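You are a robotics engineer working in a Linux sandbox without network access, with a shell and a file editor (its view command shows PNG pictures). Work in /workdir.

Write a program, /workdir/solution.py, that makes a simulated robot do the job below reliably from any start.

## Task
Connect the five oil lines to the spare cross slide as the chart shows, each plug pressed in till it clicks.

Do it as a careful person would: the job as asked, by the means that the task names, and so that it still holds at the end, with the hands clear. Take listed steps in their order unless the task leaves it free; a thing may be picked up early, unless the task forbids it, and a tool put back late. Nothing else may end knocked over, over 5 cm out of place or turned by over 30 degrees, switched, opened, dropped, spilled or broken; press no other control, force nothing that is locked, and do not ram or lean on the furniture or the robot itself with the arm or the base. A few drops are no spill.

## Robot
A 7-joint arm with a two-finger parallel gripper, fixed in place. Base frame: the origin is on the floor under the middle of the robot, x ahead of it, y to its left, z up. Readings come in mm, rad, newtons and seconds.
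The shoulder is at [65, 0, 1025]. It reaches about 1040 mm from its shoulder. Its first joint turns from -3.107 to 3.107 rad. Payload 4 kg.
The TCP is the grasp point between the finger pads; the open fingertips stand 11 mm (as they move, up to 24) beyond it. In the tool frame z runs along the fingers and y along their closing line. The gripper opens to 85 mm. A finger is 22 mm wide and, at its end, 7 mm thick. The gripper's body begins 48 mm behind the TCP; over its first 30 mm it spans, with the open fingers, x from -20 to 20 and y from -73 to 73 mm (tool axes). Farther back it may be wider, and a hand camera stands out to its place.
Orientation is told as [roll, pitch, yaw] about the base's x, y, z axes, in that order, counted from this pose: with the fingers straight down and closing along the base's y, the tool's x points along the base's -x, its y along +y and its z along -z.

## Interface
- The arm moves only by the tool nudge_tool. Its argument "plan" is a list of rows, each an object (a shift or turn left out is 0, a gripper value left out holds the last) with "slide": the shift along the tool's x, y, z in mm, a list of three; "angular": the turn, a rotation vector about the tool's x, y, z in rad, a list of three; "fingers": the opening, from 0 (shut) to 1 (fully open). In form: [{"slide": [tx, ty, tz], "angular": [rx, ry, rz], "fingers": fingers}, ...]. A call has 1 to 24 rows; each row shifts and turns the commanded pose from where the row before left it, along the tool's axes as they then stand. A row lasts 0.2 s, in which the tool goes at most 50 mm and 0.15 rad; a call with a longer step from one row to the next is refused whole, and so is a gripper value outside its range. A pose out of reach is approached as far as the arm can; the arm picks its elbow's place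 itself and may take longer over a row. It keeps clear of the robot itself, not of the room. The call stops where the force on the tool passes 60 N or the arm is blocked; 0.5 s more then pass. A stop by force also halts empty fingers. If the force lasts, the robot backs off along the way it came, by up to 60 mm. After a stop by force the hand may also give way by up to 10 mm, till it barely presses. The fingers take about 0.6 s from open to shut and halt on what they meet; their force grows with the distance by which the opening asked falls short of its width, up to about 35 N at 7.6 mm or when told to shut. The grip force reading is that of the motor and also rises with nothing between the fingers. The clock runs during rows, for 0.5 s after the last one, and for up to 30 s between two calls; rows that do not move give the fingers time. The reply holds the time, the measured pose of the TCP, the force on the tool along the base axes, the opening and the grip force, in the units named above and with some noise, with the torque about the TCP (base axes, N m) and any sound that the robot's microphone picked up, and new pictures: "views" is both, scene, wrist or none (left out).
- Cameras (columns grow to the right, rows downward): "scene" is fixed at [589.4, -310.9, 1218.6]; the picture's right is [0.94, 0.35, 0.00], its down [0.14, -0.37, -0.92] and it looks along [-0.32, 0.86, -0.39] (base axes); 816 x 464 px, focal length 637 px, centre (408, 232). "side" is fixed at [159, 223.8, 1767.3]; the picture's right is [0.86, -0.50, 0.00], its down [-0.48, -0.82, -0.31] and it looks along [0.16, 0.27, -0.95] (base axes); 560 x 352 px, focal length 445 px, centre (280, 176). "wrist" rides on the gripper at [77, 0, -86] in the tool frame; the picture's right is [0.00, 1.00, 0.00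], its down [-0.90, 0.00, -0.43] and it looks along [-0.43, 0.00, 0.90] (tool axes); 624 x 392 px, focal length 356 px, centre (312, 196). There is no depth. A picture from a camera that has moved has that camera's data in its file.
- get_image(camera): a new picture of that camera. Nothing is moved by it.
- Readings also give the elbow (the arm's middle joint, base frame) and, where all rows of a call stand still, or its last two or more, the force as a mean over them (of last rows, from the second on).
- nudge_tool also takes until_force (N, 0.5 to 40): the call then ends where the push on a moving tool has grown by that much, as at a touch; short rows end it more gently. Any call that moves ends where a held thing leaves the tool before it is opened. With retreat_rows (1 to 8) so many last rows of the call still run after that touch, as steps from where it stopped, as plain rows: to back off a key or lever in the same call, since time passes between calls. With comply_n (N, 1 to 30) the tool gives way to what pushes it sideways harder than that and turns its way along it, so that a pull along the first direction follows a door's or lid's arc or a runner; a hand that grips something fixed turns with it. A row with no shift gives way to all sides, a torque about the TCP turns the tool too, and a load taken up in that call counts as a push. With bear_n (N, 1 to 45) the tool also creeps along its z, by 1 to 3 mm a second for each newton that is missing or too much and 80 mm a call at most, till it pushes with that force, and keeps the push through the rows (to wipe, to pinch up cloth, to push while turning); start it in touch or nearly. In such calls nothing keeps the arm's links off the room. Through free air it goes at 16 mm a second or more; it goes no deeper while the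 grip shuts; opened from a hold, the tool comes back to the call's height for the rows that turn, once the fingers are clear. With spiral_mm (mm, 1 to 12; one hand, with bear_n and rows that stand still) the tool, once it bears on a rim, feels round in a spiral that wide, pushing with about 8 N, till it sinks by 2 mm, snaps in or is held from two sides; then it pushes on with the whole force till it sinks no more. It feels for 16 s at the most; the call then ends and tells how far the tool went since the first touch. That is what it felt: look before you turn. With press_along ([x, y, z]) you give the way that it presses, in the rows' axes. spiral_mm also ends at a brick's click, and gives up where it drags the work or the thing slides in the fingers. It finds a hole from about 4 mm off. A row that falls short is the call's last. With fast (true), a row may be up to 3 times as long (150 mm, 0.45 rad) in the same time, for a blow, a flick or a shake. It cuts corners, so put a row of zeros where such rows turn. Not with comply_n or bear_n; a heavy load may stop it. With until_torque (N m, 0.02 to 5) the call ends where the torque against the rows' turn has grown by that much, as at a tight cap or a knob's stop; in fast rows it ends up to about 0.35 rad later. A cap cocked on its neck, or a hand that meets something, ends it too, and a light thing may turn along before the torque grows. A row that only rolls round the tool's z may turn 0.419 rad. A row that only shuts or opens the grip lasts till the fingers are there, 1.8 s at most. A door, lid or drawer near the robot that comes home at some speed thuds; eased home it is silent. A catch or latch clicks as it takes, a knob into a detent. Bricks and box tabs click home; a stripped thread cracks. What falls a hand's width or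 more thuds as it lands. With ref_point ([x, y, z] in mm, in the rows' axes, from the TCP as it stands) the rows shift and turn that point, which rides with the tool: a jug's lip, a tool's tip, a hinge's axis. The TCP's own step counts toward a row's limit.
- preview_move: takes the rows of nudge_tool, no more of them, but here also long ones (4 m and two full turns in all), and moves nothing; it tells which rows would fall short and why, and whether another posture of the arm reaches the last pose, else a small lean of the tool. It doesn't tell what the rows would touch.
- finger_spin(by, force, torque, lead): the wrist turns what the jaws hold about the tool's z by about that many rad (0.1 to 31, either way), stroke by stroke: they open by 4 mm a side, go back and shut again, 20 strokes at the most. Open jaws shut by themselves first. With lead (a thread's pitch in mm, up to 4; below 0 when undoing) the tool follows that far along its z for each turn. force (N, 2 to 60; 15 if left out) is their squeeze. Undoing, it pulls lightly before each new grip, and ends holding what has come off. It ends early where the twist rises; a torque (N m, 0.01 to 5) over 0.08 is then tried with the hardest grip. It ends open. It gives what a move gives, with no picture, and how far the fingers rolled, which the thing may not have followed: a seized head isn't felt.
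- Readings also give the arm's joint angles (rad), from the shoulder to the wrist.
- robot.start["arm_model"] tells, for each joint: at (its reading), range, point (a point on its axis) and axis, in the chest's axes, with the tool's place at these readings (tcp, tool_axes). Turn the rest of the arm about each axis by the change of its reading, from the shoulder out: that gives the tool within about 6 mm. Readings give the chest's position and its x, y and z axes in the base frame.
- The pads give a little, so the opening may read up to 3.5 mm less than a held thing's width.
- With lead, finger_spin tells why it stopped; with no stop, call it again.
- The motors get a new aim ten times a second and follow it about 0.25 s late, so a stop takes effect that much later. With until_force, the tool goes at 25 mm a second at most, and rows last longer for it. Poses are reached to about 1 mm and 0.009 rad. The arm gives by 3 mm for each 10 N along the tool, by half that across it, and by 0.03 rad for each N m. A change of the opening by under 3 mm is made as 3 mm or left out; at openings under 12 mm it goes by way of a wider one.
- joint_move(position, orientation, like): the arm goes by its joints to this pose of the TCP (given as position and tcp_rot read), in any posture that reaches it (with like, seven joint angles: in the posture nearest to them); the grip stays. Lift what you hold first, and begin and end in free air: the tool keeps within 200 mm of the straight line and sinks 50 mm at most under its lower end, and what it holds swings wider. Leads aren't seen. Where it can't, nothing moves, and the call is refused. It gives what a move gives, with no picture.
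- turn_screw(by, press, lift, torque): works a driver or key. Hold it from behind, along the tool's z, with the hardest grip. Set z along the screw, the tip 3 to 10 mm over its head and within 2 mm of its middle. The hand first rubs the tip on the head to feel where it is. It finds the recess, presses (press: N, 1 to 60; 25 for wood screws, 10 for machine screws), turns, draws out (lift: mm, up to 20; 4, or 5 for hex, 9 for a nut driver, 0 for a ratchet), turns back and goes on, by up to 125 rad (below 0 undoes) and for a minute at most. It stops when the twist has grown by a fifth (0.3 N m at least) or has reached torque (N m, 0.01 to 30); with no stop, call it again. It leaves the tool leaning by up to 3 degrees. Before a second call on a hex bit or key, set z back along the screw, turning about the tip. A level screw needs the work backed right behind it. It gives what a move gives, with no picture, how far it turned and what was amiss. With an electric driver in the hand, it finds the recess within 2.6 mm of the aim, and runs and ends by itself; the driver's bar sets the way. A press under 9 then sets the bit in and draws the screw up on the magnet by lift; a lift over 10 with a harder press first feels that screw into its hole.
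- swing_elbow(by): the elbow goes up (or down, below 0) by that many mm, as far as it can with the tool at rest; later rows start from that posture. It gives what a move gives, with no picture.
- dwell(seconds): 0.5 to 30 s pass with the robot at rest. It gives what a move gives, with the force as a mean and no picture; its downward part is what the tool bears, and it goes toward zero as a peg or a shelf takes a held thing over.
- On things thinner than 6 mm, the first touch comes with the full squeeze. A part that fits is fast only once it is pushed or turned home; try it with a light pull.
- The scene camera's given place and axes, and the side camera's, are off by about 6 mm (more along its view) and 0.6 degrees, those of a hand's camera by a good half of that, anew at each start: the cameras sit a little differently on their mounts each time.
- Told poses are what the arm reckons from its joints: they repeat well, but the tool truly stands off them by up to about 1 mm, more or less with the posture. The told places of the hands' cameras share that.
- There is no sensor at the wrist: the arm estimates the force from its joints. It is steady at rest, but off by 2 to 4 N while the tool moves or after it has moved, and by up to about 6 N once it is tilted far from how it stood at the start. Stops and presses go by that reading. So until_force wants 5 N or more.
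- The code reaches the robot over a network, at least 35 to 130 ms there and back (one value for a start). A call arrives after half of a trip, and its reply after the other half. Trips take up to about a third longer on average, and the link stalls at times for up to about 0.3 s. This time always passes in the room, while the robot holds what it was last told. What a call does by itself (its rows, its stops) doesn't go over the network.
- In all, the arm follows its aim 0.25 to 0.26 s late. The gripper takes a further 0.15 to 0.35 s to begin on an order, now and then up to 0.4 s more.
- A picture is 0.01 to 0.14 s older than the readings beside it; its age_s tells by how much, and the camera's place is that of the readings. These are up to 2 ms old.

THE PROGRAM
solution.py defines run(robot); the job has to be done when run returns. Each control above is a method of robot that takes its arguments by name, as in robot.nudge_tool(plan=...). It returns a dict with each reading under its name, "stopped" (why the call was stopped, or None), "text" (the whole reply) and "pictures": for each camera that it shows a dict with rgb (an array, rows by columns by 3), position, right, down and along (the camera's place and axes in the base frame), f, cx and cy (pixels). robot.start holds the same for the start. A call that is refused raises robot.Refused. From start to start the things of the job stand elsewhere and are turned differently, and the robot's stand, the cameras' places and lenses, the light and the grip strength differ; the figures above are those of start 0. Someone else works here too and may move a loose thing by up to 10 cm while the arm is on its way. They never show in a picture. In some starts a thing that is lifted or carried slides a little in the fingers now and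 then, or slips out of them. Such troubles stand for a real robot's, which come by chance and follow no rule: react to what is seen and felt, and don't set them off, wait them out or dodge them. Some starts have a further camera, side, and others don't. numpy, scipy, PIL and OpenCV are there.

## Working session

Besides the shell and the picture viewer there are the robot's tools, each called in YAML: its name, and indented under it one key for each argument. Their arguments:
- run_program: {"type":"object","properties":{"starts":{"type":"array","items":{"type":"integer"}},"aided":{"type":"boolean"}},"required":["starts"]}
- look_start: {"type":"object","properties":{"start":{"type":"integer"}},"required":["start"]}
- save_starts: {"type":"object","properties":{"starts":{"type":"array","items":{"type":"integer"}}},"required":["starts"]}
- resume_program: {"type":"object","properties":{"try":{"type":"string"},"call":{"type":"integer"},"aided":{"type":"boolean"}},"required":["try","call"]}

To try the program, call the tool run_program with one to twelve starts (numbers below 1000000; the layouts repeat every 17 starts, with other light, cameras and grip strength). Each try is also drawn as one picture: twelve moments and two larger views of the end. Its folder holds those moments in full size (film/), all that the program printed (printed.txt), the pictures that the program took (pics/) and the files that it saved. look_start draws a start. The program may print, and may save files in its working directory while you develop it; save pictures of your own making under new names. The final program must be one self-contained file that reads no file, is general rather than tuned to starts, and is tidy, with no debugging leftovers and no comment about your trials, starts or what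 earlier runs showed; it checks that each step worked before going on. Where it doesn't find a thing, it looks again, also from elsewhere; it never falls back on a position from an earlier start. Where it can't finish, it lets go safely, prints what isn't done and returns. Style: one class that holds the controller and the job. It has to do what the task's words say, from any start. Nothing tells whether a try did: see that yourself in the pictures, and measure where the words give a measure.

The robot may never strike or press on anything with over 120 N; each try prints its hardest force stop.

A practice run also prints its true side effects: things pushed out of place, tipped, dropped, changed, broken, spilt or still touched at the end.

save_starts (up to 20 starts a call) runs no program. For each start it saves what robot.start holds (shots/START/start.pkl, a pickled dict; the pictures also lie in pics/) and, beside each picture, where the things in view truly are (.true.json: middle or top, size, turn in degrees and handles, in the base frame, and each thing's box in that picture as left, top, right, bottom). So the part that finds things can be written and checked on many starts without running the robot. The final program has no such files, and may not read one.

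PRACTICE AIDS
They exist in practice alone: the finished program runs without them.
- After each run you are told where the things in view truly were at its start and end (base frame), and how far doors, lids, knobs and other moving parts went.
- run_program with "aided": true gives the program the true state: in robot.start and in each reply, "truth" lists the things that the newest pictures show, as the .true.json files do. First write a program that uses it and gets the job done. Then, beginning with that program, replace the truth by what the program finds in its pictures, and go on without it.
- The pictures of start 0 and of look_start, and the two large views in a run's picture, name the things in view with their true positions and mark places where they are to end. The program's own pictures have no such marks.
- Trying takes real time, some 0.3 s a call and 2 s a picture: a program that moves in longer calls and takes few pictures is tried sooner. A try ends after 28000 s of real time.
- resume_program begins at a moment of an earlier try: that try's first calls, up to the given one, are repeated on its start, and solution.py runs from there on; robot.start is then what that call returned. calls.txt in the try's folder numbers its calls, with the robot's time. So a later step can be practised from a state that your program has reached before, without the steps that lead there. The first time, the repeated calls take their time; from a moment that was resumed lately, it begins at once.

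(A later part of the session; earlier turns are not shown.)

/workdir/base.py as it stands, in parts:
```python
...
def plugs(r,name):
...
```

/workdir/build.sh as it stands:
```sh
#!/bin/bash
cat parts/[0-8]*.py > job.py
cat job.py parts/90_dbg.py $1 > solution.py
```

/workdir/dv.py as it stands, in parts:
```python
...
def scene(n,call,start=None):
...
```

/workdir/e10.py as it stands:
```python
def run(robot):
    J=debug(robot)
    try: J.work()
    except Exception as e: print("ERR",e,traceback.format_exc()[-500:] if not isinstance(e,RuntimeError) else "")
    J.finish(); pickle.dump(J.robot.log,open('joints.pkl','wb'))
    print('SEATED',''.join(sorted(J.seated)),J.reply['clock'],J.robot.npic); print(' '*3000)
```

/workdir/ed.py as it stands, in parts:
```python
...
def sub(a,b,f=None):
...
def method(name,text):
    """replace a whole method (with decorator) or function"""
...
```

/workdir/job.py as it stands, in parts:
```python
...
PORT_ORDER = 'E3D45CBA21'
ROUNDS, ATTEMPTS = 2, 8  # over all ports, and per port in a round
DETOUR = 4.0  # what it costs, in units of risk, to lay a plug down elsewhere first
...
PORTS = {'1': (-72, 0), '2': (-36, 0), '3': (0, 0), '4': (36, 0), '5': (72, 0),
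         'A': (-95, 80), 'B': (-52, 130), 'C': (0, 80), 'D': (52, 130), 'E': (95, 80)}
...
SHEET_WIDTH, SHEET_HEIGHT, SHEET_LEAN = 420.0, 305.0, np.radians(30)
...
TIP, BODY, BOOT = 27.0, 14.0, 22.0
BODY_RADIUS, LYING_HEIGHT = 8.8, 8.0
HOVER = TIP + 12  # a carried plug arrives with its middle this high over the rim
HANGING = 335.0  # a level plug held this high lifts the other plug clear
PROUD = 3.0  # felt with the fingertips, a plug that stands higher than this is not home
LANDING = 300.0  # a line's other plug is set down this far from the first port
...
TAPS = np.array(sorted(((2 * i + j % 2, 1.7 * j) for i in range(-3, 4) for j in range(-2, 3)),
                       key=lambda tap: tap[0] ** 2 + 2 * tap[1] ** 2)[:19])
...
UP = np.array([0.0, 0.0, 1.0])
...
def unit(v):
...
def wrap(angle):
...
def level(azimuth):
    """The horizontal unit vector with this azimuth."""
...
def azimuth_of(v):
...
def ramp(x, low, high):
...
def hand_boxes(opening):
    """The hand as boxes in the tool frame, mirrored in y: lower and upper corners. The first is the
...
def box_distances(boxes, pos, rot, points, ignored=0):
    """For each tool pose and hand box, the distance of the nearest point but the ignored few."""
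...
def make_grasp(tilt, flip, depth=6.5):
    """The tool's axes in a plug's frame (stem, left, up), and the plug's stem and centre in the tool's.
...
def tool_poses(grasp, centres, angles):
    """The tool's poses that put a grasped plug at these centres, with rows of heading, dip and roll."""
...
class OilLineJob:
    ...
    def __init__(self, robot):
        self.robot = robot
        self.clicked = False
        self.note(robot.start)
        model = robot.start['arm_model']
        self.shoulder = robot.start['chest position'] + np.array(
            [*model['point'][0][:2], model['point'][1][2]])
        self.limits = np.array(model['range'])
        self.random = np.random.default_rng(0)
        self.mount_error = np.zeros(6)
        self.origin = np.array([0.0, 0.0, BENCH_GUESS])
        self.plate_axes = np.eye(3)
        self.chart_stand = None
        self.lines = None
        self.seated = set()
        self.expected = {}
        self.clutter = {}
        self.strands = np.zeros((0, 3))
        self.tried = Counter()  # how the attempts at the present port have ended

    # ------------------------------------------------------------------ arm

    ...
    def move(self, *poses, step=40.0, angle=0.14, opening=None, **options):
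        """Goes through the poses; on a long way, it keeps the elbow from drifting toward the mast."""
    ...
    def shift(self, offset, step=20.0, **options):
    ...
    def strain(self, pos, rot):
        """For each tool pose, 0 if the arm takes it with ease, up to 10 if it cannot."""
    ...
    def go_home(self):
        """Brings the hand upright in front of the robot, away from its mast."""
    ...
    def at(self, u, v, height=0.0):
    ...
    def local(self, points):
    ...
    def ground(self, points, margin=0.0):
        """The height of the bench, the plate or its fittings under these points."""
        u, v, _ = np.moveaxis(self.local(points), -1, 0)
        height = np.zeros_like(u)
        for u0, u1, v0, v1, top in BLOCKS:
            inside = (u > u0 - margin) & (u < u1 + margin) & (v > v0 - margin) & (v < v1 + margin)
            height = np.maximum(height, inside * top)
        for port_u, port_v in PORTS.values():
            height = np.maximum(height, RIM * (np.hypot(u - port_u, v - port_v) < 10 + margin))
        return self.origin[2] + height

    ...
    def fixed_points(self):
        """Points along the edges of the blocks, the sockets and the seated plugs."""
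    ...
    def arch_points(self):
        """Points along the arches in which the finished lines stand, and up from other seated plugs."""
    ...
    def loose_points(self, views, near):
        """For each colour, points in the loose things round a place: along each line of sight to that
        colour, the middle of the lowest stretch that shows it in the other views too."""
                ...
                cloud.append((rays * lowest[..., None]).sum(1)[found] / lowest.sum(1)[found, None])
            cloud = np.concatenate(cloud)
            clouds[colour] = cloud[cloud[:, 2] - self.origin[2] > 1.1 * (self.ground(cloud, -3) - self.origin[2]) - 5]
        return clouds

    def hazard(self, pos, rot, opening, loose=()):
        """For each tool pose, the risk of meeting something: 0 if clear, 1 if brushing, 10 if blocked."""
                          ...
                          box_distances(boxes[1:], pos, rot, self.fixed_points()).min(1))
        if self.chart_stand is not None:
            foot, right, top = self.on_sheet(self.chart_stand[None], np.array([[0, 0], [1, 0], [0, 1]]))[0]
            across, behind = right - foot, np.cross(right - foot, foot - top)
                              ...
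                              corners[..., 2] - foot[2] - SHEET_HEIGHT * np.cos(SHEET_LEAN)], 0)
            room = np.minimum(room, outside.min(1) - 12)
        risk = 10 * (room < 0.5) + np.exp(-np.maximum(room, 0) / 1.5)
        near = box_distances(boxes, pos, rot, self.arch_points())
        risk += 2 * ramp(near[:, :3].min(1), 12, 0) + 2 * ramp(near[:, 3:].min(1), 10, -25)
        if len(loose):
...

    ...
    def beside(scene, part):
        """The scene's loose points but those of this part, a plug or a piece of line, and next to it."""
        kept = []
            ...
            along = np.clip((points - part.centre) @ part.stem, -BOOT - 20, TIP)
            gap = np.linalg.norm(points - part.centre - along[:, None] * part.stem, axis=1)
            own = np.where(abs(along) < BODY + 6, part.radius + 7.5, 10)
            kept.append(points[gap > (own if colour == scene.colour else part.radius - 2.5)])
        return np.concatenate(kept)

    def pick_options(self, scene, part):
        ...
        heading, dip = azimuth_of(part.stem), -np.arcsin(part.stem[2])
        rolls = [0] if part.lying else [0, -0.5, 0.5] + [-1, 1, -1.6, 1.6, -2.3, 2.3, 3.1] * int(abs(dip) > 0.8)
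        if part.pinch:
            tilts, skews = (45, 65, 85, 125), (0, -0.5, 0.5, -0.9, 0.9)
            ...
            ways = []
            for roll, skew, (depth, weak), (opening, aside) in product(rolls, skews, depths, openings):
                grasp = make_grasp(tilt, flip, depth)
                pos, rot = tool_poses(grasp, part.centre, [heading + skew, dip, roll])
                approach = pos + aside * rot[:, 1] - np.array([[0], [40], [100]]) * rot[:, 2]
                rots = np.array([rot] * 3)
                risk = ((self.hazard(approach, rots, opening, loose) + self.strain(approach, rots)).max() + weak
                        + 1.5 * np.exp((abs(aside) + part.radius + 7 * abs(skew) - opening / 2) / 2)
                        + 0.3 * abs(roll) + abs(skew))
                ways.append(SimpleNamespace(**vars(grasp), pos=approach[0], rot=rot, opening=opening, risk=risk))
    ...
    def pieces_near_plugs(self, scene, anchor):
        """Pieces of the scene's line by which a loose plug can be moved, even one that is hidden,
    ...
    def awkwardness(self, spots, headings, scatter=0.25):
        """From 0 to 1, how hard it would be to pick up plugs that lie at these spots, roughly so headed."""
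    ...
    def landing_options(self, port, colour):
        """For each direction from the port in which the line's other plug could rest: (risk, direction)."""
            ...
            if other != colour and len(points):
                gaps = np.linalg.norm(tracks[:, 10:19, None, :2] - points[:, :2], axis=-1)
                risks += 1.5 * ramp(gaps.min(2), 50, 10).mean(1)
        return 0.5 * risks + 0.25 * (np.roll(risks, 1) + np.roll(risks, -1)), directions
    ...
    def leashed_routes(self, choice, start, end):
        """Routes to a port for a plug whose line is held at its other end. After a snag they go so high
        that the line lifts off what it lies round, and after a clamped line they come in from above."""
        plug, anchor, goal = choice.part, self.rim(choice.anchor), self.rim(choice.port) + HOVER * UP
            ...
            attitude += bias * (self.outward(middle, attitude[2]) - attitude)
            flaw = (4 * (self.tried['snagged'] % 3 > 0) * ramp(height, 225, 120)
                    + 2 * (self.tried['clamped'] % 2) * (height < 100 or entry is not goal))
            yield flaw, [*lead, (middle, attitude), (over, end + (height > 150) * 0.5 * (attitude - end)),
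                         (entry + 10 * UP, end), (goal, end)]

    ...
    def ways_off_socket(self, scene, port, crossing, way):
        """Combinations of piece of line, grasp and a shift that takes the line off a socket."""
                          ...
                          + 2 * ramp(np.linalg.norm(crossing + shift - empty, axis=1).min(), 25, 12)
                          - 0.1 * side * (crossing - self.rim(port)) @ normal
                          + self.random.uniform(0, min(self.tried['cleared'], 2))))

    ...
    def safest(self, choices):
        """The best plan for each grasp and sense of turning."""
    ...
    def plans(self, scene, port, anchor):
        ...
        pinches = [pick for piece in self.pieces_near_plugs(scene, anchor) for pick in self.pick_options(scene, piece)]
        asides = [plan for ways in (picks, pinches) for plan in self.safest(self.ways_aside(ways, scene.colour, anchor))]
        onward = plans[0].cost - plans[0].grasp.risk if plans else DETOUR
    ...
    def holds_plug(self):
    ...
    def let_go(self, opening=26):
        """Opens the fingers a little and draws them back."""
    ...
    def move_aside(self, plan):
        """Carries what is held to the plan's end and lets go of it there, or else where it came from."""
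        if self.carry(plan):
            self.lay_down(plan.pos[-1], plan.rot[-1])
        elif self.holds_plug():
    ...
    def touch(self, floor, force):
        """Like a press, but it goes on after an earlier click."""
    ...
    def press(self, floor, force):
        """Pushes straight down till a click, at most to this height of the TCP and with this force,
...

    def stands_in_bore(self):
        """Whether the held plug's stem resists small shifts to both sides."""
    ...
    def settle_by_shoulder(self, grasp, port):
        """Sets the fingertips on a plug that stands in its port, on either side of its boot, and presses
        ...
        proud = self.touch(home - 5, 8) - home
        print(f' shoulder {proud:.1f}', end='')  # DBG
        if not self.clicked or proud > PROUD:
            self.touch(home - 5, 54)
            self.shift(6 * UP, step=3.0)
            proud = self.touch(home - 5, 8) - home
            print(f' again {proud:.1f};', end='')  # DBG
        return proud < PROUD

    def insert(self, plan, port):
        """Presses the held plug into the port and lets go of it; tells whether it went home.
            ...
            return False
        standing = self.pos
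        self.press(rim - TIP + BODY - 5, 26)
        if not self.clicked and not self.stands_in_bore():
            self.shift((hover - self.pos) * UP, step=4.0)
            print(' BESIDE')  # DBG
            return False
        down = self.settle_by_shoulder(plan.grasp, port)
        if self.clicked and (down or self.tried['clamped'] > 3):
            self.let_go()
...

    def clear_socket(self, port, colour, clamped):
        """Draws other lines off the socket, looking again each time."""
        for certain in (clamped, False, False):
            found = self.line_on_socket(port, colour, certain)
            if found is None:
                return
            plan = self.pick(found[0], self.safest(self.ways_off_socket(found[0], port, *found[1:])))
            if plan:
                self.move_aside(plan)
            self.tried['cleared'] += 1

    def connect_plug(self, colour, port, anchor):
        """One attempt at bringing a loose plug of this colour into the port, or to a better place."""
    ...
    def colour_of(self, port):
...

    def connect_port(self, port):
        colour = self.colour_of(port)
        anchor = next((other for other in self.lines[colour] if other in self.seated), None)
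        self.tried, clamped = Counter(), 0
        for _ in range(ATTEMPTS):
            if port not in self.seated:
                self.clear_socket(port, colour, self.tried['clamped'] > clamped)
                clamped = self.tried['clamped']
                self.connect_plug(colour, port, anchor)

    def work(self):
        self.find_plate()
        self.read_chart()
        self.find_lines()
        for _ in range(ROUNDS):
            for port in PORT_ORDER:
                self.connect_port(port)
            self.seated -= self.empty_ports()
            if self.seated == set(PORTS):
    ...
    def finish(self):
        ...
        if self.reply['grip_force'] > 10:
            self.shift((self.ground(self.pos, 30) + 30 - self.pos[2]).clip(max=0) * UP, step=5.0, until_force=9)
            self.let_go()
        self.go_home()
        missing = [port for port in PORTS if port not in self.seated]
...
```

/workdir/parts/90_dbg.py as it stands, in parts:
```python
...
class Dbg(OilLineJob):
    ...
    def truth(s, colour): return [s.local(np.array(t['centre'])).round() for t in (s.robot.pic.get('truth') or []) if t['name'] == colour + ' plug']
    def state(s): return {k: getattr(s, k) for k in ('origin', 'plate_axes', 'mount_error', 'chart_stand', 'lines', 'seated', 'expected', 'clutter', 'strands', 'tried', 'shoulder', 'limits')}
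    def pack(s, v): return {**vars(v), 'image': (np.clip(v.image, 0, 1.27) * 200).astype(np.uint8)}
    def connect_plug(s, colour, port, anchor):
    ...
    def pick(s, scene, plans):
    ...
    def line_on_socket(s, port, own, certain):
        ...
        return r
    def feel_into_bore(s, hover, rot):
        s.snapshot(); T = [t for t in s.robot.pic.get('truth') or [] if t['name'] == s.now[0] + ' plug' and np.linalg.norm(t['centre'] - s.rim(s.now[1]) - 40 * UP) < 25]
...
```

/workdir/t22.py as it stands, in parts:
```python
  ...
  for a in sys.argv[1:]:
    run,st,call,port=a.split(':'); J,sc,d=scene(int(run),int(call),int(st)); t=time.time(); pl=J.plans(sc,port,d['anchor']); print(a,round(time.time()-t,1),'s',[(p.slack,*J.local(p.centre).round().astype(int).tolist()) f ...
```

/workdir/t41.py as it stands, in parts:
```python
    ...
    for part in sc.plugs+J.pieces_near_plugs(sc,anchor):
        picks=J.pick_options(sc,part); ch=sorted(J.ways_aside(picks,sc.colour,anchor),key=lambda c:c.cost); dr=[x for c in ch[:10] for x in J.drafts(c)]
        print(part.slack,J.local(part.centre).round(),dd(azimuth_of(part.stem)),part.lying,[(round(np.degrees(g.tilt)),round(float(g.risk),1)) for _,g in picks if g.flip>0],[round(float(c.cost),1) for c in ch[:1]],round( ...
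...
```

```bash
cd /workdir && cp -r parts parts_033 && cat ed.py && cat > tmp/e.py <<'E'
from ed import *
# insertion
method('feel_into_bore', '''    def tap(self, place, rot, rim):
        """Taps the held plug's stem down at a place, and tells how far it sank below the rim."""
        self.shift((rim + 2.5 - self.pos[2]) * UP, step=4.0)
        self.move((np.r_[place[:2], rim + 2.5], rot), step=4.0)
        depth = rim - self.press(rim - 5, 11)
        print(f' {depth:.1f}', end='')  # DBG
        return depth

    def feel_into_bore(self, hover, rot):
        """Taps the stem on the rim to learn its height, then round the bore till the stem sinks in.
        A doubtful find has to have more rim beyond it. Returns the TCP's height at the rim, or None."""
        axes = np.array([np.cross(rot[:, 1], UP), rot[:, 1]])
        for side in (4.5, -4.5):
            self.shift((hover[2] - self.pos[2]) * UP, step=4.0)
            self.move((hover + side * axes[1], rot), step=8.0)
            rim = self.press(hover[2] - 2 * (HOVER - TIP), 8)
            print(f'   rim {rim - hover[2] + HOVER - TIP:.1f} taps', end='')  # DBG
            if rim > hover[2] + TIP - HOVER - 2.5 or self.clicked or not self.holds_plug():
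                break
        for count, offset in enumerate(TAPS @ axes):
            if self.clicked or not self.holds_plug() or rim < hover[2] + TIP - HOVER - 2.5:
                break
            depth = self.tap(hover + offset, rot, rim)
            found = self.pos
            if depth < -2 or np.hypot(*(found - hover - offset)[:2]) > 4:
                break
            if depth > 3:
                print(' at', (axes @ (self.pos - hover)).round(1), end='')  # DBG
                beyond = found + 4.5 * unit(offset - 0.1 * axes[1])
                if (count < 3 and depth > 5) or self.tap(beyond, rot, rim) < 3 < self.tap(found, rot, rim):
                    return rim
                break
        self.shift((hover[2] - self.pos[2]) * UP, step=4.0)
        return None
''')
method('stands_in_bore','')
sub('''        print(f' shoulder {proud:.1f}', end='')  # DBG
        if not self.clicked or proud > PROUD:
            self.touch(home - 5, 54)
            self.shift(6 * UP, step=3.0)
            proud = self.touch(home - 5, 8) - home
            print(f' again {proud:.1f};', end='')  # DBG
        return proud < PROUD
''','''        print(f' shoulder {proud:.1f}', end='')  # DBG
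        if self.clicked:
            return proud < PROUD
        self.touch(home - 5, 54)
        self.shift(6 * UP, step=3.0)
        left = self.touch(home - 5, 8) - home
        print(f' again {left:.1f};', end='')  # DBG
        return left < max(proud - 1.7, PROUD / 2)
''')
sub('''        standing = self.pos
        self.press(rim - TIP + BODY - 5, 26)
        if not self.clicked and not self.stands_in_bore():
            self.shift((hover - self.pos) * UP, step=4.0)
            print(' BESIDE')  # DBG
            return False
        down = self.settle_by_shoulder(plan.grasp, port)
''','''        standing, home = self.pos, rim - TIP + BODY
        sunk = home - self.press(home - 5, 26)
        down = (self.clicked and 0.2 < sunk < 3) or self.settle_by_shoulder(plan.grasp, port)
''')
sub('PROUD = 3.0','PROUD = 2.2')
sub('ROUNDS, ATTEMPTS = 2, 8','ROUNDS, ATTEMPTS = 2, 10')
# laying down
method('lay_down','''    def lower(self):
        """Takes what is held straight down, so that it does not fall when the fingers open."""
        self.shift((self.ground(self.pos, 30) + 30 - self.pos[2]).clip(max=0) * UP, step=5.0, until_force=9)

    def lay_down(self, pos, rot):
        self.move((pos + UP, rot), step=5.0, until_force=9)
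        if self.pos[2] > pos[2] + 60:
            self.lower()
        self.let_go()
''')
sub('''            self.shift((self.ground(self.pos, 30) + 30 - self.pos[2]).clip(max=0) * UP, step=5.0, until_force=9)
            self.let_go()
        self.go_home()''','''            self.lower()
            self.let_go()
        self.go_home()''')
sub('''        """Carries what is held to the plan's end and lets go of it there, or else where it came from."""
''','''        """Carries what is held to the plan's end and lets go of it there, or else where it came from."""
        self.spots.append(plan.spot)
''')
sub('''        self.tried = Counter()  # how the attempts at the present port have ended
''','''        self.tried = Counter()  # how the attempts at the present port have ended
        self.spots = []  # where things have been laid aside in those attempts
''')
# job
method('clear_socket','''    def clear_socket(self, port, colour, clamped):
        """Draws other lines off the socket, looking again each time; tells whether it is free."""
        for certain in (clamped, False, False):
            found = self.line_on_socket(port, colour, certain)
            if found is None:
                return True
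            plan = self.pick(found[0], self.safest(self.ways_off_socket(found[0], port, *found[1:])))
            if plan:
                self.move_aside(plan)
            self.tried['cleared'] += 1
        return False
''')
method('connect_port','''    def connect_port(self, port):
        colour = self.colour_of(port)
        anchor = next((other for other in self.lines[colour] if other in self.seated), None)
        self.tried, self.spots, clamped = Counter(), [], 0
        for attempt in range(ATTEMPTS):
            if port in self.seated:
                return
            free = self.clear_socket(port, colour, self.tried['clamped'] > clamped)
            clamped = self.tried['clamped']
            if free or attempt % 3 == 2:
                self.connect_plug(colour, port, anchor)

    def shuts_in(self, port):
        """Whether a plug in this port would leave an empty port of the manifold between two plugs."""
        row = ''.join('x' if other in self.seated | {port} else '-' for other in PORTS if other.isdigit())
        return port.isdigit() and '-' in row.strip('-')
''')
sub('''        for _ in range(ROUNDS):
            for port in PORT_ORDER:
                self.connect_port(port)
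''','''        for rounds_left in reversed(range(ROUNDS)):
            for port in PORT_ORDER:
                if not (rounds_left and self.shuts_in(port)):
                    self.connect_port(port)
''')
# planning
sub('''        rolls = [0] if part.lying else [0, -0.5, 0.5] + [-1, 1, -1.6, 1.6, -2.3, 2.3, 3.1] * int(abs(dip) > 0.8)
''','''        rolls = [0, -0.5, 0.5] + [-1, 1, -1.6, 1.6, -2.3, 2.3, 3.1] * int(abs(dip) > 0.8)
''')
sub('''            for roll, skew, (depth, weak), (opening, aside) in product(rolls, skews, depths, openings):
                grasp = make_grasp(tilt, flip, depth)
''','''            for roll, skew, (depth, weak), (opening, aside) in product(rolls, skews, depths, openings):
                if roll and part.lying:  # the lower finger has to stay over the bench
                    if part.pinch or weak or opening > 25:
                        continue
                    depth, weak = -0.5, 4.0
                grasp = make_grasp(tilt, flip, depth)
''')
sub('''                gaps = np.linalg.norm(tracks[:, 10:19, None, :2] - points[:, :2], axis=-1)
                risks += 1.5 * ramp(gaps.min(2), 50, 10).mean(1)''','''                gaps = np.linalg.norm(tracks[:, 12:24, None, :2] - points[:, :2], axis=-1)
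                risks += 2 * ramp(gaps.min(2), 50, 10).mean(1)''')
sub('''        """Routes to a port for a plug whose line is held at its other end. After a snag they go so high
        that the line lifts off what it lies round, and after a clamped line they come in from above."""''',
'''        """Routes to a port for a plug whose line is held at its other end. They come in from the side,
        so as not to push an overhanging line down, or from above once a line has been clamped.
        After a snag they go so high that the line lifts off what it lies round."""''')
sub('''            flaw = (4 * (self.tried['snagged'] % 3 > 0) * ramp(height, 225, 120)
                    + 2 * (self.tried['clamped'] % 2) * (height < 100 or entry is not goal))
''','''            flaw = (4 * (self.tried['snagged'] % 3 > 0) * ramp(height, 225, 120)
                    + 1.5 * ((entry is goal) != self.tried['clamped'] % 2))
''')
sub('''                         (entry + 10 * UP, end), (goal, end)]''','''                         (entry + 2 * UP, end), (goal, end)]''')
method('ways_aside','''    def staleness(self, spots):
        """A cost for each of these spots that is near one that was tried before."""
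        gaps = np.linalg.norm((spots[:, None] - np.reshape(self.spots, (-1, 3)))[..., :2], axis=-1)
        return 1.5 * ramp(gaps, 60, 30).sum(1)

    def ways_aside(self, picks, scene, anchor):
        """Combinations of plug or piece of line, grasp and a better place on the bench for the plug."""
        others = np.concatenate([points[points[:, 2] < self.origin[2] + 25]
                                 for clouds in (scene.loose, self.clutter)
                                 for colour, points in clouds.items() if colour != scene.colour] + [[(0, 0, 0)] * 8])
        others = cKDTree(others[:, :2])
        if anchor:
            landing = np.tile(self.landing_options(anchor, scene.colour), 2)
        for part, grasp in picks:
            if anchor:
                risks, directions = landing
                radii = np.minimum(np.repeat([190, 145], len(risks) // 2), 305 - 1.2 * part.slack)
                spots = self.at(*PORTS[anchor], LYING_HEIGHT + 1) + radii[:, None] * level(directions)
                risks = risks + ramp(self.ground(spots, 40), self.origin[2], self.origin[2] + 1)
            else:
                side = np.sign(self.local(part.centre)[0])
                spots = np.array([self.at(side * u, v, LYING_HEIGHT + 1) for u in (250, 330, 410) for v in (20, 100)])
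                directions = azimuth_of(spots - part.centre)
                risks = ramp(np.linalg.norm(spots - part.centre, axis=1), 130, 70)
            moved = np.linalg.norm(spots - part.centre - part.slack * part.stem, axis=1)
            risks = (risks + 3 * (self.ground(spots, 10) > self.origin[2]) + self.staleness(spots)
                     + 3 * ramp(others.query(spots[:, :2], [8])[0][:, 0], 70, 30))
            for i, skew in product(np.argsort(risks + 2 * ramp(moved, 60, 25))[:6], (0, -0.7, 0.7)):
                heading = directions[[i]] + skew
                pos, rot = tool_poses(grasp, spots[[i]] + 0.5 * part.slack * UP, np.outer(heading, [1, 0, 0]))
                change = moved[i] + 60 * abs(wrap(heading[0] - azimuth_of(part.stem)))
                yield SimpleNamespace(
                    part=part, grasp=grasp, port=None, anchor=anchor, spot=spots[i], final=rot[0],
                    direction=heading[0], routes=self.aside_routes,
                    cost=(grasp.risk + risks[i] + self.hazard(pos, rot, 30)[0] + self.strain(pos, rot)[0]
                          + 3 * self.awkwardness(spots[[i]], heading, 0.5)[0] + 4 * ramp(change, 60, 25)
                          + 0.7 * abs(skew) + DETOUR + part.pinch + part.slack / 100))
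''')
sub("self.ways_aside(ways, scene.colour, anchor)","self.ways_aside(ways, scene, anchor)")
sub('''                          - 0.1 * side * (crossing - self.rim(port)) @ normal
                          + self.random.uniform(0, min(self.tried['cleared'], 2))))''','''                          - 0.1 * side * (crossing - self.rim(port)) @ normal + self.staleness(spot[None])[0]))''')
sub("'strands', 'tried',","'strands', 'tried', 'spots',",'parts/90_dbg.py')
E
python tmp/e.py && ./build.sh e10.py && sed -i 's/ways_aside(picks,sc.colour,anchor)/ways_aside(picks,sc,anchor)/' t41.py && python t22.py 33:105:1080:1 33:82:458:4 33:102:1366:1 33:102:1062:2 | cut -c1-160
```

```text
import glob
def sub(a,b,f=None):
    fs=[f] if f else [f for f in sorted(glob.glob('/workdir/parts/*.py')) if a in open(f).read()]
    assert len(fs)==1,(fs,a[:80]); s=open(fs[0]).read(); assert s.count(a)==1,(s.count(a),a[:80]); open(fs[0],'w').write(s.replace(a,b))
def method(name,text):
    """replace a whole method (with decorator) or function"""
    import re
    for f in sorted(glob.glob('/workdir/parts/[0-8]*.py')):
        s=open(f).read(); m=re.search(r'^(    @staticmethod\n)?( *)def '+name+r'\(.*\n(?:(?:\2 +.*)?\n)*',s,re.M)
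        if m:
            old=m.group(0); tail=old[len(old.rstrip('\n')):]
            open(f,'w').write(s.replace(old,text.strip('\n')+tail if text.strip() else '')); return
    raise KeyError(name)
33:105:1080:1 17.5 s [(np.float64(37.83194670740315), -157, 169, 3), (np.float64(53.17493952432274), -142, 172, 3), (np.float64(68.78709367058455), -127, 178, 3
33:82:458:4 11.3 s [(np.float64(37.471055654677826), 234, 150, 3), (np.float64(53.31499384019468), 219, 154, 3), (np.float64(68.6527167481356), 204, 158, 3), (n
   cost 16.7 risk 1.9 None tilt 65/1 head 0 trail 55 spin 40 top 112 53.31499384019468 True [219. 154.   3.] [236. 179.   9.]
   cost 16.8 risk 0.2 None tilt 125/1 head 0 trail -25 spin 1 top 156 99.37158448357722 False [177. 171.   9.] [192. 168.   9.]
   cost 17.2 risk 2.2 None tilt 65/-1 head 0 trail 55 spin 46 top 56 0 True [270. 140.   8.] [236. 179.   9.]
33:102:1366:1 42.1 s [(np.float64(37.7720700326219), -141, 145, 13), (np.float64(54.65217239726714), -133, 142, 24), (np.float64(70.68320596254804), -134, 133, 
   cost 14.3 risk 1.1 None tilt 65/1 head 0 trail 125 spin 56 top 196 118.34350655002065 False [-144.  100.   62.] [-192.  168.    9.]
   cost 14.6 risk 2.3 None tilt 45/-1 head 0 trail -180 spin -13 top 155 86.28563668445074 False [-136.  125.   50.] [-242.  130.    9.]
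   cost 15.1 risk 1.2 None tilt 65/1 head 0 trail 125 spin 50 top 210 133.9510571385525 False [-149.   86.   59.] [-191.  167.    9.]
33:102:1062:2 30.6 s [(np.float64(37.63730708942407), -222, 73, 8), (np.float64(55.11914041894079), -211, 77, 21), (np.float64(70.14353225233373), -205, 85, 32)
   cost 6.0 risk 1.9 2 tilt 65/1 head -120 trail 127 spin 108 top 139
   cost 6.5 risk 1.9 2 tilt 65/-1 head -135 trail 127 spin 93 top 189
   cost 6.6 risk 1.8 2 tilt 55/1 head -120 trail 127 spin 108 top 139
```

```bash
cd /workdir && cat > t59.py <<'E'
from dv import *
J,sc,d=scene(33,1080,105); p=sc.plugs[0]; print(J.chart_stand, J.local(p.centre))
loose=J.beside(sc,p)
for tilt in (45,65,85):
  for flip in (1,-1):
    out=[]
    for roll,depth in ((0,6.3),(-.5,-.5),(.5,-.5),(.5,-2),(-.5,-2),(.35,1),(-.35,1)):
        g=make_grasp(np.radians(tilt),flip,depth); pos,rot=tool_poses(g,p.centre,[azimuth_of(p.stem),0,roll])
        ap=pos-np.array([[0],[40],[100]])*rot[:,2]; R=np.array([rot]*3)
        cs=J.chart_stand; J.chart_stand=None; h0=J.hazard(ap,R,25,loose).max(); J.chart_stand=cs
        out.append(f'{roll}: {J.hazard(ap,R,25,loose).max():.0f}/{h0:.0f}/{J.strain(ap,R).max():.0f}')
    print(tilt,flip,*out,sep='  ')
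E
python t59.py
```

```text
[-19.72 230.28  57.25] [-191.45  154.71    8.  ]
45  1  0: 17/17/10  -0.5: 19/19/0  0.5: 17/17/10  0.5: 17/17/10  -0.5: 19/19/0  0.35: 17/17/10  -0.35: 19/19/0
45  -1  0: 17/17/10  -0.5: 19/19/0  0.5: 17/17/10  0.5: 17/17/10  -0.5: 19/19/0  0.35: 17/17/10  -0.35: 19/19/0
65  1  0: 17/7/7  -0.5: 19/19/0  0.5: 17/17/10  0.5: 17/17/10  -0.5: 19/19/0  0.35: 17/17/10  -0.35: 17/17/0
65  -1  0: 17/7/7  -0.5: 19/19/0  0.5: 17/17/10  0.5: 17/17/10  -0.5: 19/19/0  0.35: 17/17/10  -0.35: 18/18/0
85  1  0: 17/7/0  -0.5: 17/17/0  0.5: 17/17/10  0.5: 17/17/10  -0.5: 17/17/0  0.35: 17/17/10  -0.35: 17/17/0
85  -1  0: 17/7/0  -0.5: 18/18/0  0.5: 17/17/10  0.5: 17/17/10  -0.5: 18/18/0  0.35: 17/17/10  -0.35: 17/17/0
```

```bash
cd /workdir && cat > t59.py <<'E'
from dv import *
J,sc,d=scene(33,1080,105); p=sc.plugs[0]
for c,pts in sc.loose.items():
    k=np.linalg.norm(pts-p.centre,axis=1)<45; print(c,len(pts),k.sum(),J.local(pts[k]).mean(0).round() if k.any() else '',J.local(pts[k]).std(0).round() if k.any() else '')
loose=J.beside(sc,p)
for tilt in (45,65,85):
    for roll,depth in ((0,6.3),(-.5,-.5),(-.5,-2),(-.35,1),(-.25,2)):
        g=make_grasp(np.radians(tilt),1,depth); pos,rot=tool_poses(g,p.centre,[azimuth_of(p.stem),0,roll])
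        ap=pos-np.array([[0],[40],[100]])*rot[:,2]; R=np.array([rot]*3); boxes=hand_boxes(25)
        corners = np.array([corner for low, high in boxes[1:] for corner in product(*zip(low, high))]); corners = ap[:, None] + np.concatenate([corners, corners * [1, -1, 1]]) @ np.swapaxes(R, 1, 2)
        print(tilt,roll,'ground',(corners[...,2]-J.ground(corners)).min().round(1),'fixed',box_distances(boxes[1:],ap,R,J.fixed_points()).min().round(1),'arch',box_distances(boxes,ap,R,J.arch_points()).min().round(),'loose',box_distances(boxes,ap,R,loose,3).min(0).round(),J.hazard(ap,R,25).max().round(1))
E
python t59.py
```

```text
red 2052 557 [-185.  157.   11.] [14.  7.  5.]
blue 1094 0  
yellow 125 0  
green 40 0  
white 9777 726 [-197.  185.   13.] [15.  7.  7.]
45 0 ground -2.1 fixed -1.4 arch -1.0 loose [ -2.   1.  -4. -10. -20.   6.   2.   6.   6.  19.] 11.6
45 -0.5 ground -33.6 fixed -18.5 arch -21.0 loose [ -6.   0.  -3.  -2. -18. -10.  14. -22.  -7.  14.] 12.8
45 -0.5 ground -32.3 fixed -17.7 arch -21.0 loose [ -6.  -1.  -3.  -1. -17. -10.  14. -22.  -6.  15.] 12.8
45 -0.35 ground -23.2 fixed -12.7 arch -21.0 loose [ -6.   5.  -1.  -1. -17.   4.  12. -15.  -6.  15.] 12.7
45 -0.25 ground -16.4 fixed -9.4 arch -20.0 loose [ -5.   4.  -2.  -2. -16.  12.  -2.  -7.  -4.  17.] 12.2
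65 0 ground 1.7 fixed 15.9 arch 24.0 loose [ -3.   1.  -5.  -9. -16.  36.   2. -10.  24.  45.] 11.0
65 -0.5 ground -4.1 fixed -12.4 arch -25.0 loose [ -6.   6.   5.  10.  -9.  13.  15. -10.  24.  38.] 13.0
65 -0.5 ground -2.8 fixed -11.8 arch -25.0 loose [ -6.   6.   6.  10.  -9.  14.  15. -10.  26.  42.] 13.0
65 -0.35 ground 0.4 fixed -4.0 arch -16.0 loose [-6.  5. -1.  7. -1. 21. 12. -8. 28. 43.] 12.2
65 -0.25 ground 1.2 fixed 3.2 arch 0.0 loose [ -5.   4.  -2.   2.  -3.  35.  -0. -10.  28.  49.] 11.2
85 0 ground 1.7 fixed 27.8 arch 99.0 loose [ -3.   1.  -6.  -3.  -8.   9.  45. -21.  18.  39.] 11.0
85 -0.5 ground -0.9 fixed 4.5 arch 4.0 loose [ -5.   6.   2.  -9. -23.  15.  30. -10.  11.  31.] 11.3
85 -0.5 ground 0.4 fixed 5.9 arch 4.0 loose [ -5.   6.   4.  -8. -23.  15.  30. -10.  13.  33.] 11.1
85 -0.35 ground 0.4 fixed 16.5 arch 6.0 loose [ -5.   5.  -2.   1. -16.  12.  48. -13.  23.  43.] 11.2
85 -0.25 ground 1.2 fixed 20.5 arch 22.0 loose [ -5.   4.  -3.  -2.  -8.  10.  45. -17.  22.  43.] 11.0
```

```bash
cd /workdir && cat parts/35_chart.py | head -60
```

```text
    # ---------------------------------------------------------------- chart

    def on_sheet(self, stands, places):
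        """Base-frame points of places on the sheet, for rows of stands (u, v, 200 * heading)."""
        heading = azimuth_of(self.plate_axes[:, 0]) + stands[:, 2:] / 200
        rise = np.cos(SHEET_LEAN) * UP + np.sin(SHEET_LEAN) * level(heading + np.pi / 2)
        foot = self.origin + stands[:, None, :2] @ self.plate_axes[:, :2].T
        return foot + places[:, :1] * level(heading) + places[:, 1:] * rise

    def find_sheet(self, view):
        """The stand at which the sheet's outline best fits a bright area, and how well."""
        pale = view.image.min(2)
        pale = cv2.GaussianBlur(cv2.morphologyEx(pale, cv2.MORPH_CLOSE, np.ones((9, 9), np.uint8)), (0, 0), 1)
        across, up = np.linspace(-0.45, 0.45, 8) * SHEET_WIDTH, np.linspace(0.05, 0.95, 6) * SHEET_HEIGHT
        outline = np.array([(x, y, 0, n) for x in across for y, n in ((0, 1), (SHEET_HEIGHT, -1))]
                           + [(-n * SHEET_WIDTH / 2, y, n, 0) for y in up for n in (-1, 1)])

        def contrast(stands, gap):
            inside, outside = (
                sample(pale, project(view, self.on_sheet(stands, outline[:, :2] + step * outline[:, 2:])))
                for step in (gap, -gap))
            return ((outside > 0) * np.clip((inside - outside) / (inside + 0.05), -0.2, 0.5)).mean(1) * 2

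        stands = np.mgrid[-300:300:14.0, 130:480:14.0, -130:131:13.0].reshape(3, -1).T
        stand = stands[np.argmax(contrast(stands, 14))]
        return self.climb(lambda x: contrast(x, 2) + contrast(x, 5), stand, 6.0)

    def read_diagram(self, view, stand):
        """Each colour's two ports, as the diagram's strokes join them; None if they are unclear."""
        pairs = [a + b for a in '12345' for b in 'ABCDE']
        strokes = np.array([np.linspace(DIAGRAM[a], DIAGRAM[b], 20)[3:-3] for a, b in pairs])
        pixels = project(view, self.on_sheet(stand[None], strokes.reshape(-1, 2))).reshape(25, -1, 2)
        lines = {}
        for colour in ('red', 'blue', 'yellow', 'green'):
            paint = cv2.dilate(self.paint(view, colour, 500), np.ones((3, 3), np.uint8))
            cover = sample(paint, pixels).mean(1)
            if cover.max() < 0.45 or np.sort(cover)[-2] > 0.8 * cover.max():
                return None
            lines[colour] = pairs[np.argmax(cover)]
        lines['white'] = ''.join(port for port in PORTS if port not in ''.join(lines.values()))
        return lines if len(lines['white']) == 2 else None

    def read_chart(self):
        """Finds the chart behind the slide and reads which line joins which ports."""
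        for u, v, outward in ((0, 240, 0.3), (0, 280, 0.5), (-150, 260, 0.4), (150, 260, 0.4)):
            view = self.look(self.at(u, v, 60), 580, outward=outward)
            stand, contrast = self.find_sheet(view)
            self.lines = self.read_diagram(view, stand) if contrast > 0.7 else None
            if self.lines:
                self.chart_stand = stand
                return
        raise RuntimeError('the chart could not be read')
```

```bash
cd /workdir && cat > tmp/e.py <<'E'
from ed import *
sub('''    def find_sheet(self, view):''','''    def behind_chart(self, points):
        """How far these points lie behind the line of the sheet's foot; very little if off to its sides."""
        u, v, _ = np.moveaxis(self.local(points) - (*self.chart_stand[:2], 0), -1, 0)
        heading = self.chart_stand[2] / 200
        return np.where(abs(u) < SHEET_WIDTH / 2 + 35, v * np.cos(heading) - u * np.sin(heading), -np.inf)

    def find_sheet(self, view):''')
sub('''        u, v, _ = np.moveaxis(self.local(points), -1, 0)
        foot_u, foot_v, heading = self.chart_stand / (1, 1, 200)
        behind = (v - foot_v) * np.cos(heading) - (u - foot_u) * np.sin(heading) + 35
        chart = np.clip(1.7 * behind, 0, SHEET_HEIGHT) * (abs(u - foot_u) < SHEET_WIDTH / 2 + 35)
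''','''        chart = np.clip(1.7 * (self.behind_chart(points) + 35), 0, SHEET_HEIGHT)
''')
sub('''            cloud = np.concatenate(cloud)
''','''            cloud = np.concatenate(cloud)
            if colour == 'white':
                cloud = cloud[self.behind_chart(cloud) < -12]
''')
sub('''        if self.chart_stand is not None:
            foot, right''','''        risk = 10 * (room < 0.5) + np.exp(-np.maximum(room, 0) / 1.5)
        if self.chart_stand is not None:
            foot, right''')
sub('''            room = np.minimum(room, outside.min(1) - 12)
        risk = 10 * (room < 0.5) + np.exp(-np.maximum(room, 0) / 1.5)
''','''            risk += 10 * (outside.min(1) < 4) + 3 * ramp(outside.min(1), 15, 4)
''')
sub('''        rolls = [0, -0.5, 0.5] + [-1, 1, -1.6, 1.6, -2.3, 2.3, 3.1] * int(abs(dip) > 0.8)
''','''        if part.lying:
            rolls = [0] + [-0.35, 0.35] * (part.pinch and not part.slack and part.radius > 5)
        else:
            rolls = [0, -0.5, 0.5] + [-1, 1, -1.6, 1.6, -2.3, 2.3, 3.1] * int(abs(dip) > 0.8)
'''.replace(' and not part.slack',''))
sub('''                if roll and part.lying:  # the lower finger has to stay over the bench
                    if part.pinch or weak or opening > 25:
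                        continue
                    depth, weak = -0.5, 4.0
                grasp = make_grasp(tilt, flip, depth)
''','''                grasp = make_grasp(tilt, flip, depth - 14 * abs(roll) * part.lying)
''')
sub("+ 0.3 * abs(roll) + abs(skew))","+ (0.3 + 3 * part.lying) * abs(roll) + abs(skew))")
sub("round(time.time()-t,1),'s',[(p.slack,*J.local(p.centre).round().astype(int).tolist()) for p in J.pieces_near_plugs(sc,d['anchor'])])","round(time.time()-t,1),'s')",'t22.py')
E
python tmp/e.py && ./build.sh e10.py && python t59.py | grep -v '^45' | cut -c1-120; python t22.py 33:105:1080:1 | cut -c1-160
```

```text
red 2052 557 [-185.  157.   11.] [14.  7.  5.]
blue 1094 0  
yellow 125 0  
green 40 0  
white 378 0  
65 0 ground 1.7 fixed 15.9 arch 24.0 loose [ -3.   3.   4.  13. -10.  43.   2.  -9.  24.  45.] 13.3
65 -0.5 ground -4.1 fixed -12.4 arch -25.0 loose [ -6.  11.  11.  10.  -9.  13.  15. -10.  24.  38.] 13.1
65 -0.5 ground -2.8 fixed -11.8 arch -25.0 loose [ -6.  11.  11.  10.  -9.  14.  15. -10.  26.  42.] 13.0
65 -0.35 ground 0.4 fixed -4.0 arch -16.0 loose [-6.  8.  9. 11. -1. 21. 12. -8. 28. 43.] 12.7
65 -0.25 ground 1.2 fixed 3.2 arch 0.0 loose [ -5.   8.   8.  11.  -3.  35.  -0. -10.  28.  49.] 3.3
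85 0 ground 1.7 fixed 27.8 arch 99.0 loose [ -3.   3.   3.  -3.  -8.  10.  45. -21.  18.  39.] 13.3
85 -0.5 ground -0.9 fixed 4.5 arch 4.0 loose [ -5.  11.   7.  -9. -23.  15.  30. -10.  11.  31.] 11.4
85 -0.5 ground 0.4 fixed 5.9 arch 4.0 loose [ -5.  11.   7.  -8. -23.  15.  30. -10.  13.  33.] 11.1
85 -0.35 ground 0.4 fixed 16.5 arch 6.0 loose [ -5.   8.   8.   1. -16.  12.  48. -13.  23.  43.] 12.1
85 -0.25 ground 1.2 fixed 20.5 arch 22.0 loose [ -5.   5.   7.  -2.  -8.  10.  45. -17.  22.  43.] 2.2
33:105:1080:1 11.5 s
```

```bash
cd /workdir && cat > t59.py <<'E'
from dv import *
J,sc,d=scene(33,1080,105); p=sc.plugs[0]
loose=J.beside(sc,p); k=np.linalg.norm((loose-p.centre)[:,:2],axis=1)<30; print(k.sum()); print(J.local(loose[k])[::max(1,k.sum()//12)].round().tolist())
for c,pts in sc.loose.items():
    k=(pts[:,2]-J.origin[2]>60)&(J.local(pts)[:,0]<-130); print(c,k.sum(),J.local(pts[k]).mean(0).round() if k.any() else '',J.local(pts[k]).std(0).round() if k.any() else '')
E
python t59.py
```

```text
8
[[-195.0, 144.0, 23.0], [-194.0, 142.0, 26.0], [-193.0, 143.0, 23.0], [-191.0, 144.0, 22.0], [-193.0, 153.0, 25.0], [-181.0, 151.0, 24.0], [-182.0, 149.0, 23.0], [-181.0, 148.0, 26.0]]
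red 168 [-172.  233.   83.] [1. 4. 7.]
blue 757 [-155.   92.  105.] [10. 89. 16.]
yellow 0  
green 0  
white 6 [-160.  146.  145.] [1. 1. 2.]
```

```bash
cd /workdir && cat > tmp/e.py <<'E'
from ed import *
sub('''            gap = np.linalg.norm(points - part.centre - along[:, None] * part.stem, axis=1)
            own = np.where(abs(along) < BODY + 6, part.radius + 7.5, 10)
            kept.append(points[gap > (own if colour == scene.colour else part.radius - 2.5)])
''','''            gaps = points - part.centre - along[:, None] * part.stem
            if colour == scene.colour:  # seen from above, a thing's own points scatter most in height
                own = np.where(abs(along) < BODY + 6, part.radius + 7.5, 10)
                kept.append(points[np.linalg.norm(gaps * (1, 1, 0.7), axis=1) > own])
            else:
                kept.append(points[np.linalg.norm(gaps, axis=1) > part.radius - 2.5])
''')
E
python tmp/e.py && ./build.sh e10.py; python t22.py 33:105:1080:1 33:111:1080:2 | cut -c1-160; cat t57.py | head -20
```

```text
33:105:1080:1 10.5 s
   cost 14.1 risk 2.8 None tilt 125/1 head 0 trail -165 spin 2 top 68 0 True [-191.  155.    8.] [-236.   81.    9.]
   cost 14.1 risk 2.8 None tilt 125/-1 head 0 trail -165 spin 2 top 68 0 True [-191.  155.    8.] [-236.   81.    9.]
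   cost 16.0 risk 5.0 None tilt 85/1 head 0 trail -165 spin -5 top 67 0 True [-191.  155.    8.] [-236.   81.    9.]
33:111:1080:2 22.3 s
   cost 9.2 risk 2.2 None tilt 85/-1 head 0 trail 180 spin -69 top 92 0 False [-62.  27.  48.] [-285.   80.    9.]
   cost 9.2 risk 2.2 None tilt 85/1 head 0 trail 180 spin -69 top 92 0 False [-62.  27.  48.] [-285.   80.    9.]
   cost 9.8 risk 2.2 None tilt 85/-1 head 0 trail 180 spin -97 top 93 0 False [-62.  27.  48.] [-285.   80.    9.]
from t40 import *
def two(a):
    run,st,call,port,new,seated=a; J,sc,d=scene(run,call,st); J.tried=Counter()
    if seated is not None: J.seated=set(seated)
    pl=J.plans(sc,new,d['anchor'])
    if not pl: return f'{st}:{new} NO PLAN'
    q=pl[0]; bend=np.sign(sum(np.cross(q.part.stem,o.centre-q.part.centre)[2] for o in sc.plugs))
    return f'{st}:{new} c{q.cost:.1f} r{q.grasp.risk:.1f} '+(f't{np.degrees(q.grasp.tilt):.0f}/{q.grasp.flip} h{dd(q.heading)} tr{dd(q.direction)} curl{np.degrees(bend*wrap(q.direction+np.pi-q.heading)):.0f} sp{np.degrees(q.spin):.0f}' if q.port else 'ASIDE')
if __name__=='__main__':
    L=[c+(c[3],None) for c in cases(32,'E')]+[c+('5',None) for c in cases(32,'5')]+[c+('B','E3D45C') for c in cases(32,'1')]+[c+('A','E3D45CB') for c in cases(32,'A')]
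    with Pool(2) as p: R=p.map(two,L)
    for i in range(0,len(R),2): print(f'{R[i]:58}',R[i+1] if i+1<len(R) else '')
```

```bash
cd /workdir; python -c "import ast;ast.parse(open('solution.py').read())"; grep -n "stands_in_bore\|BESIDE" solution.py
```

```text
(no output)
```

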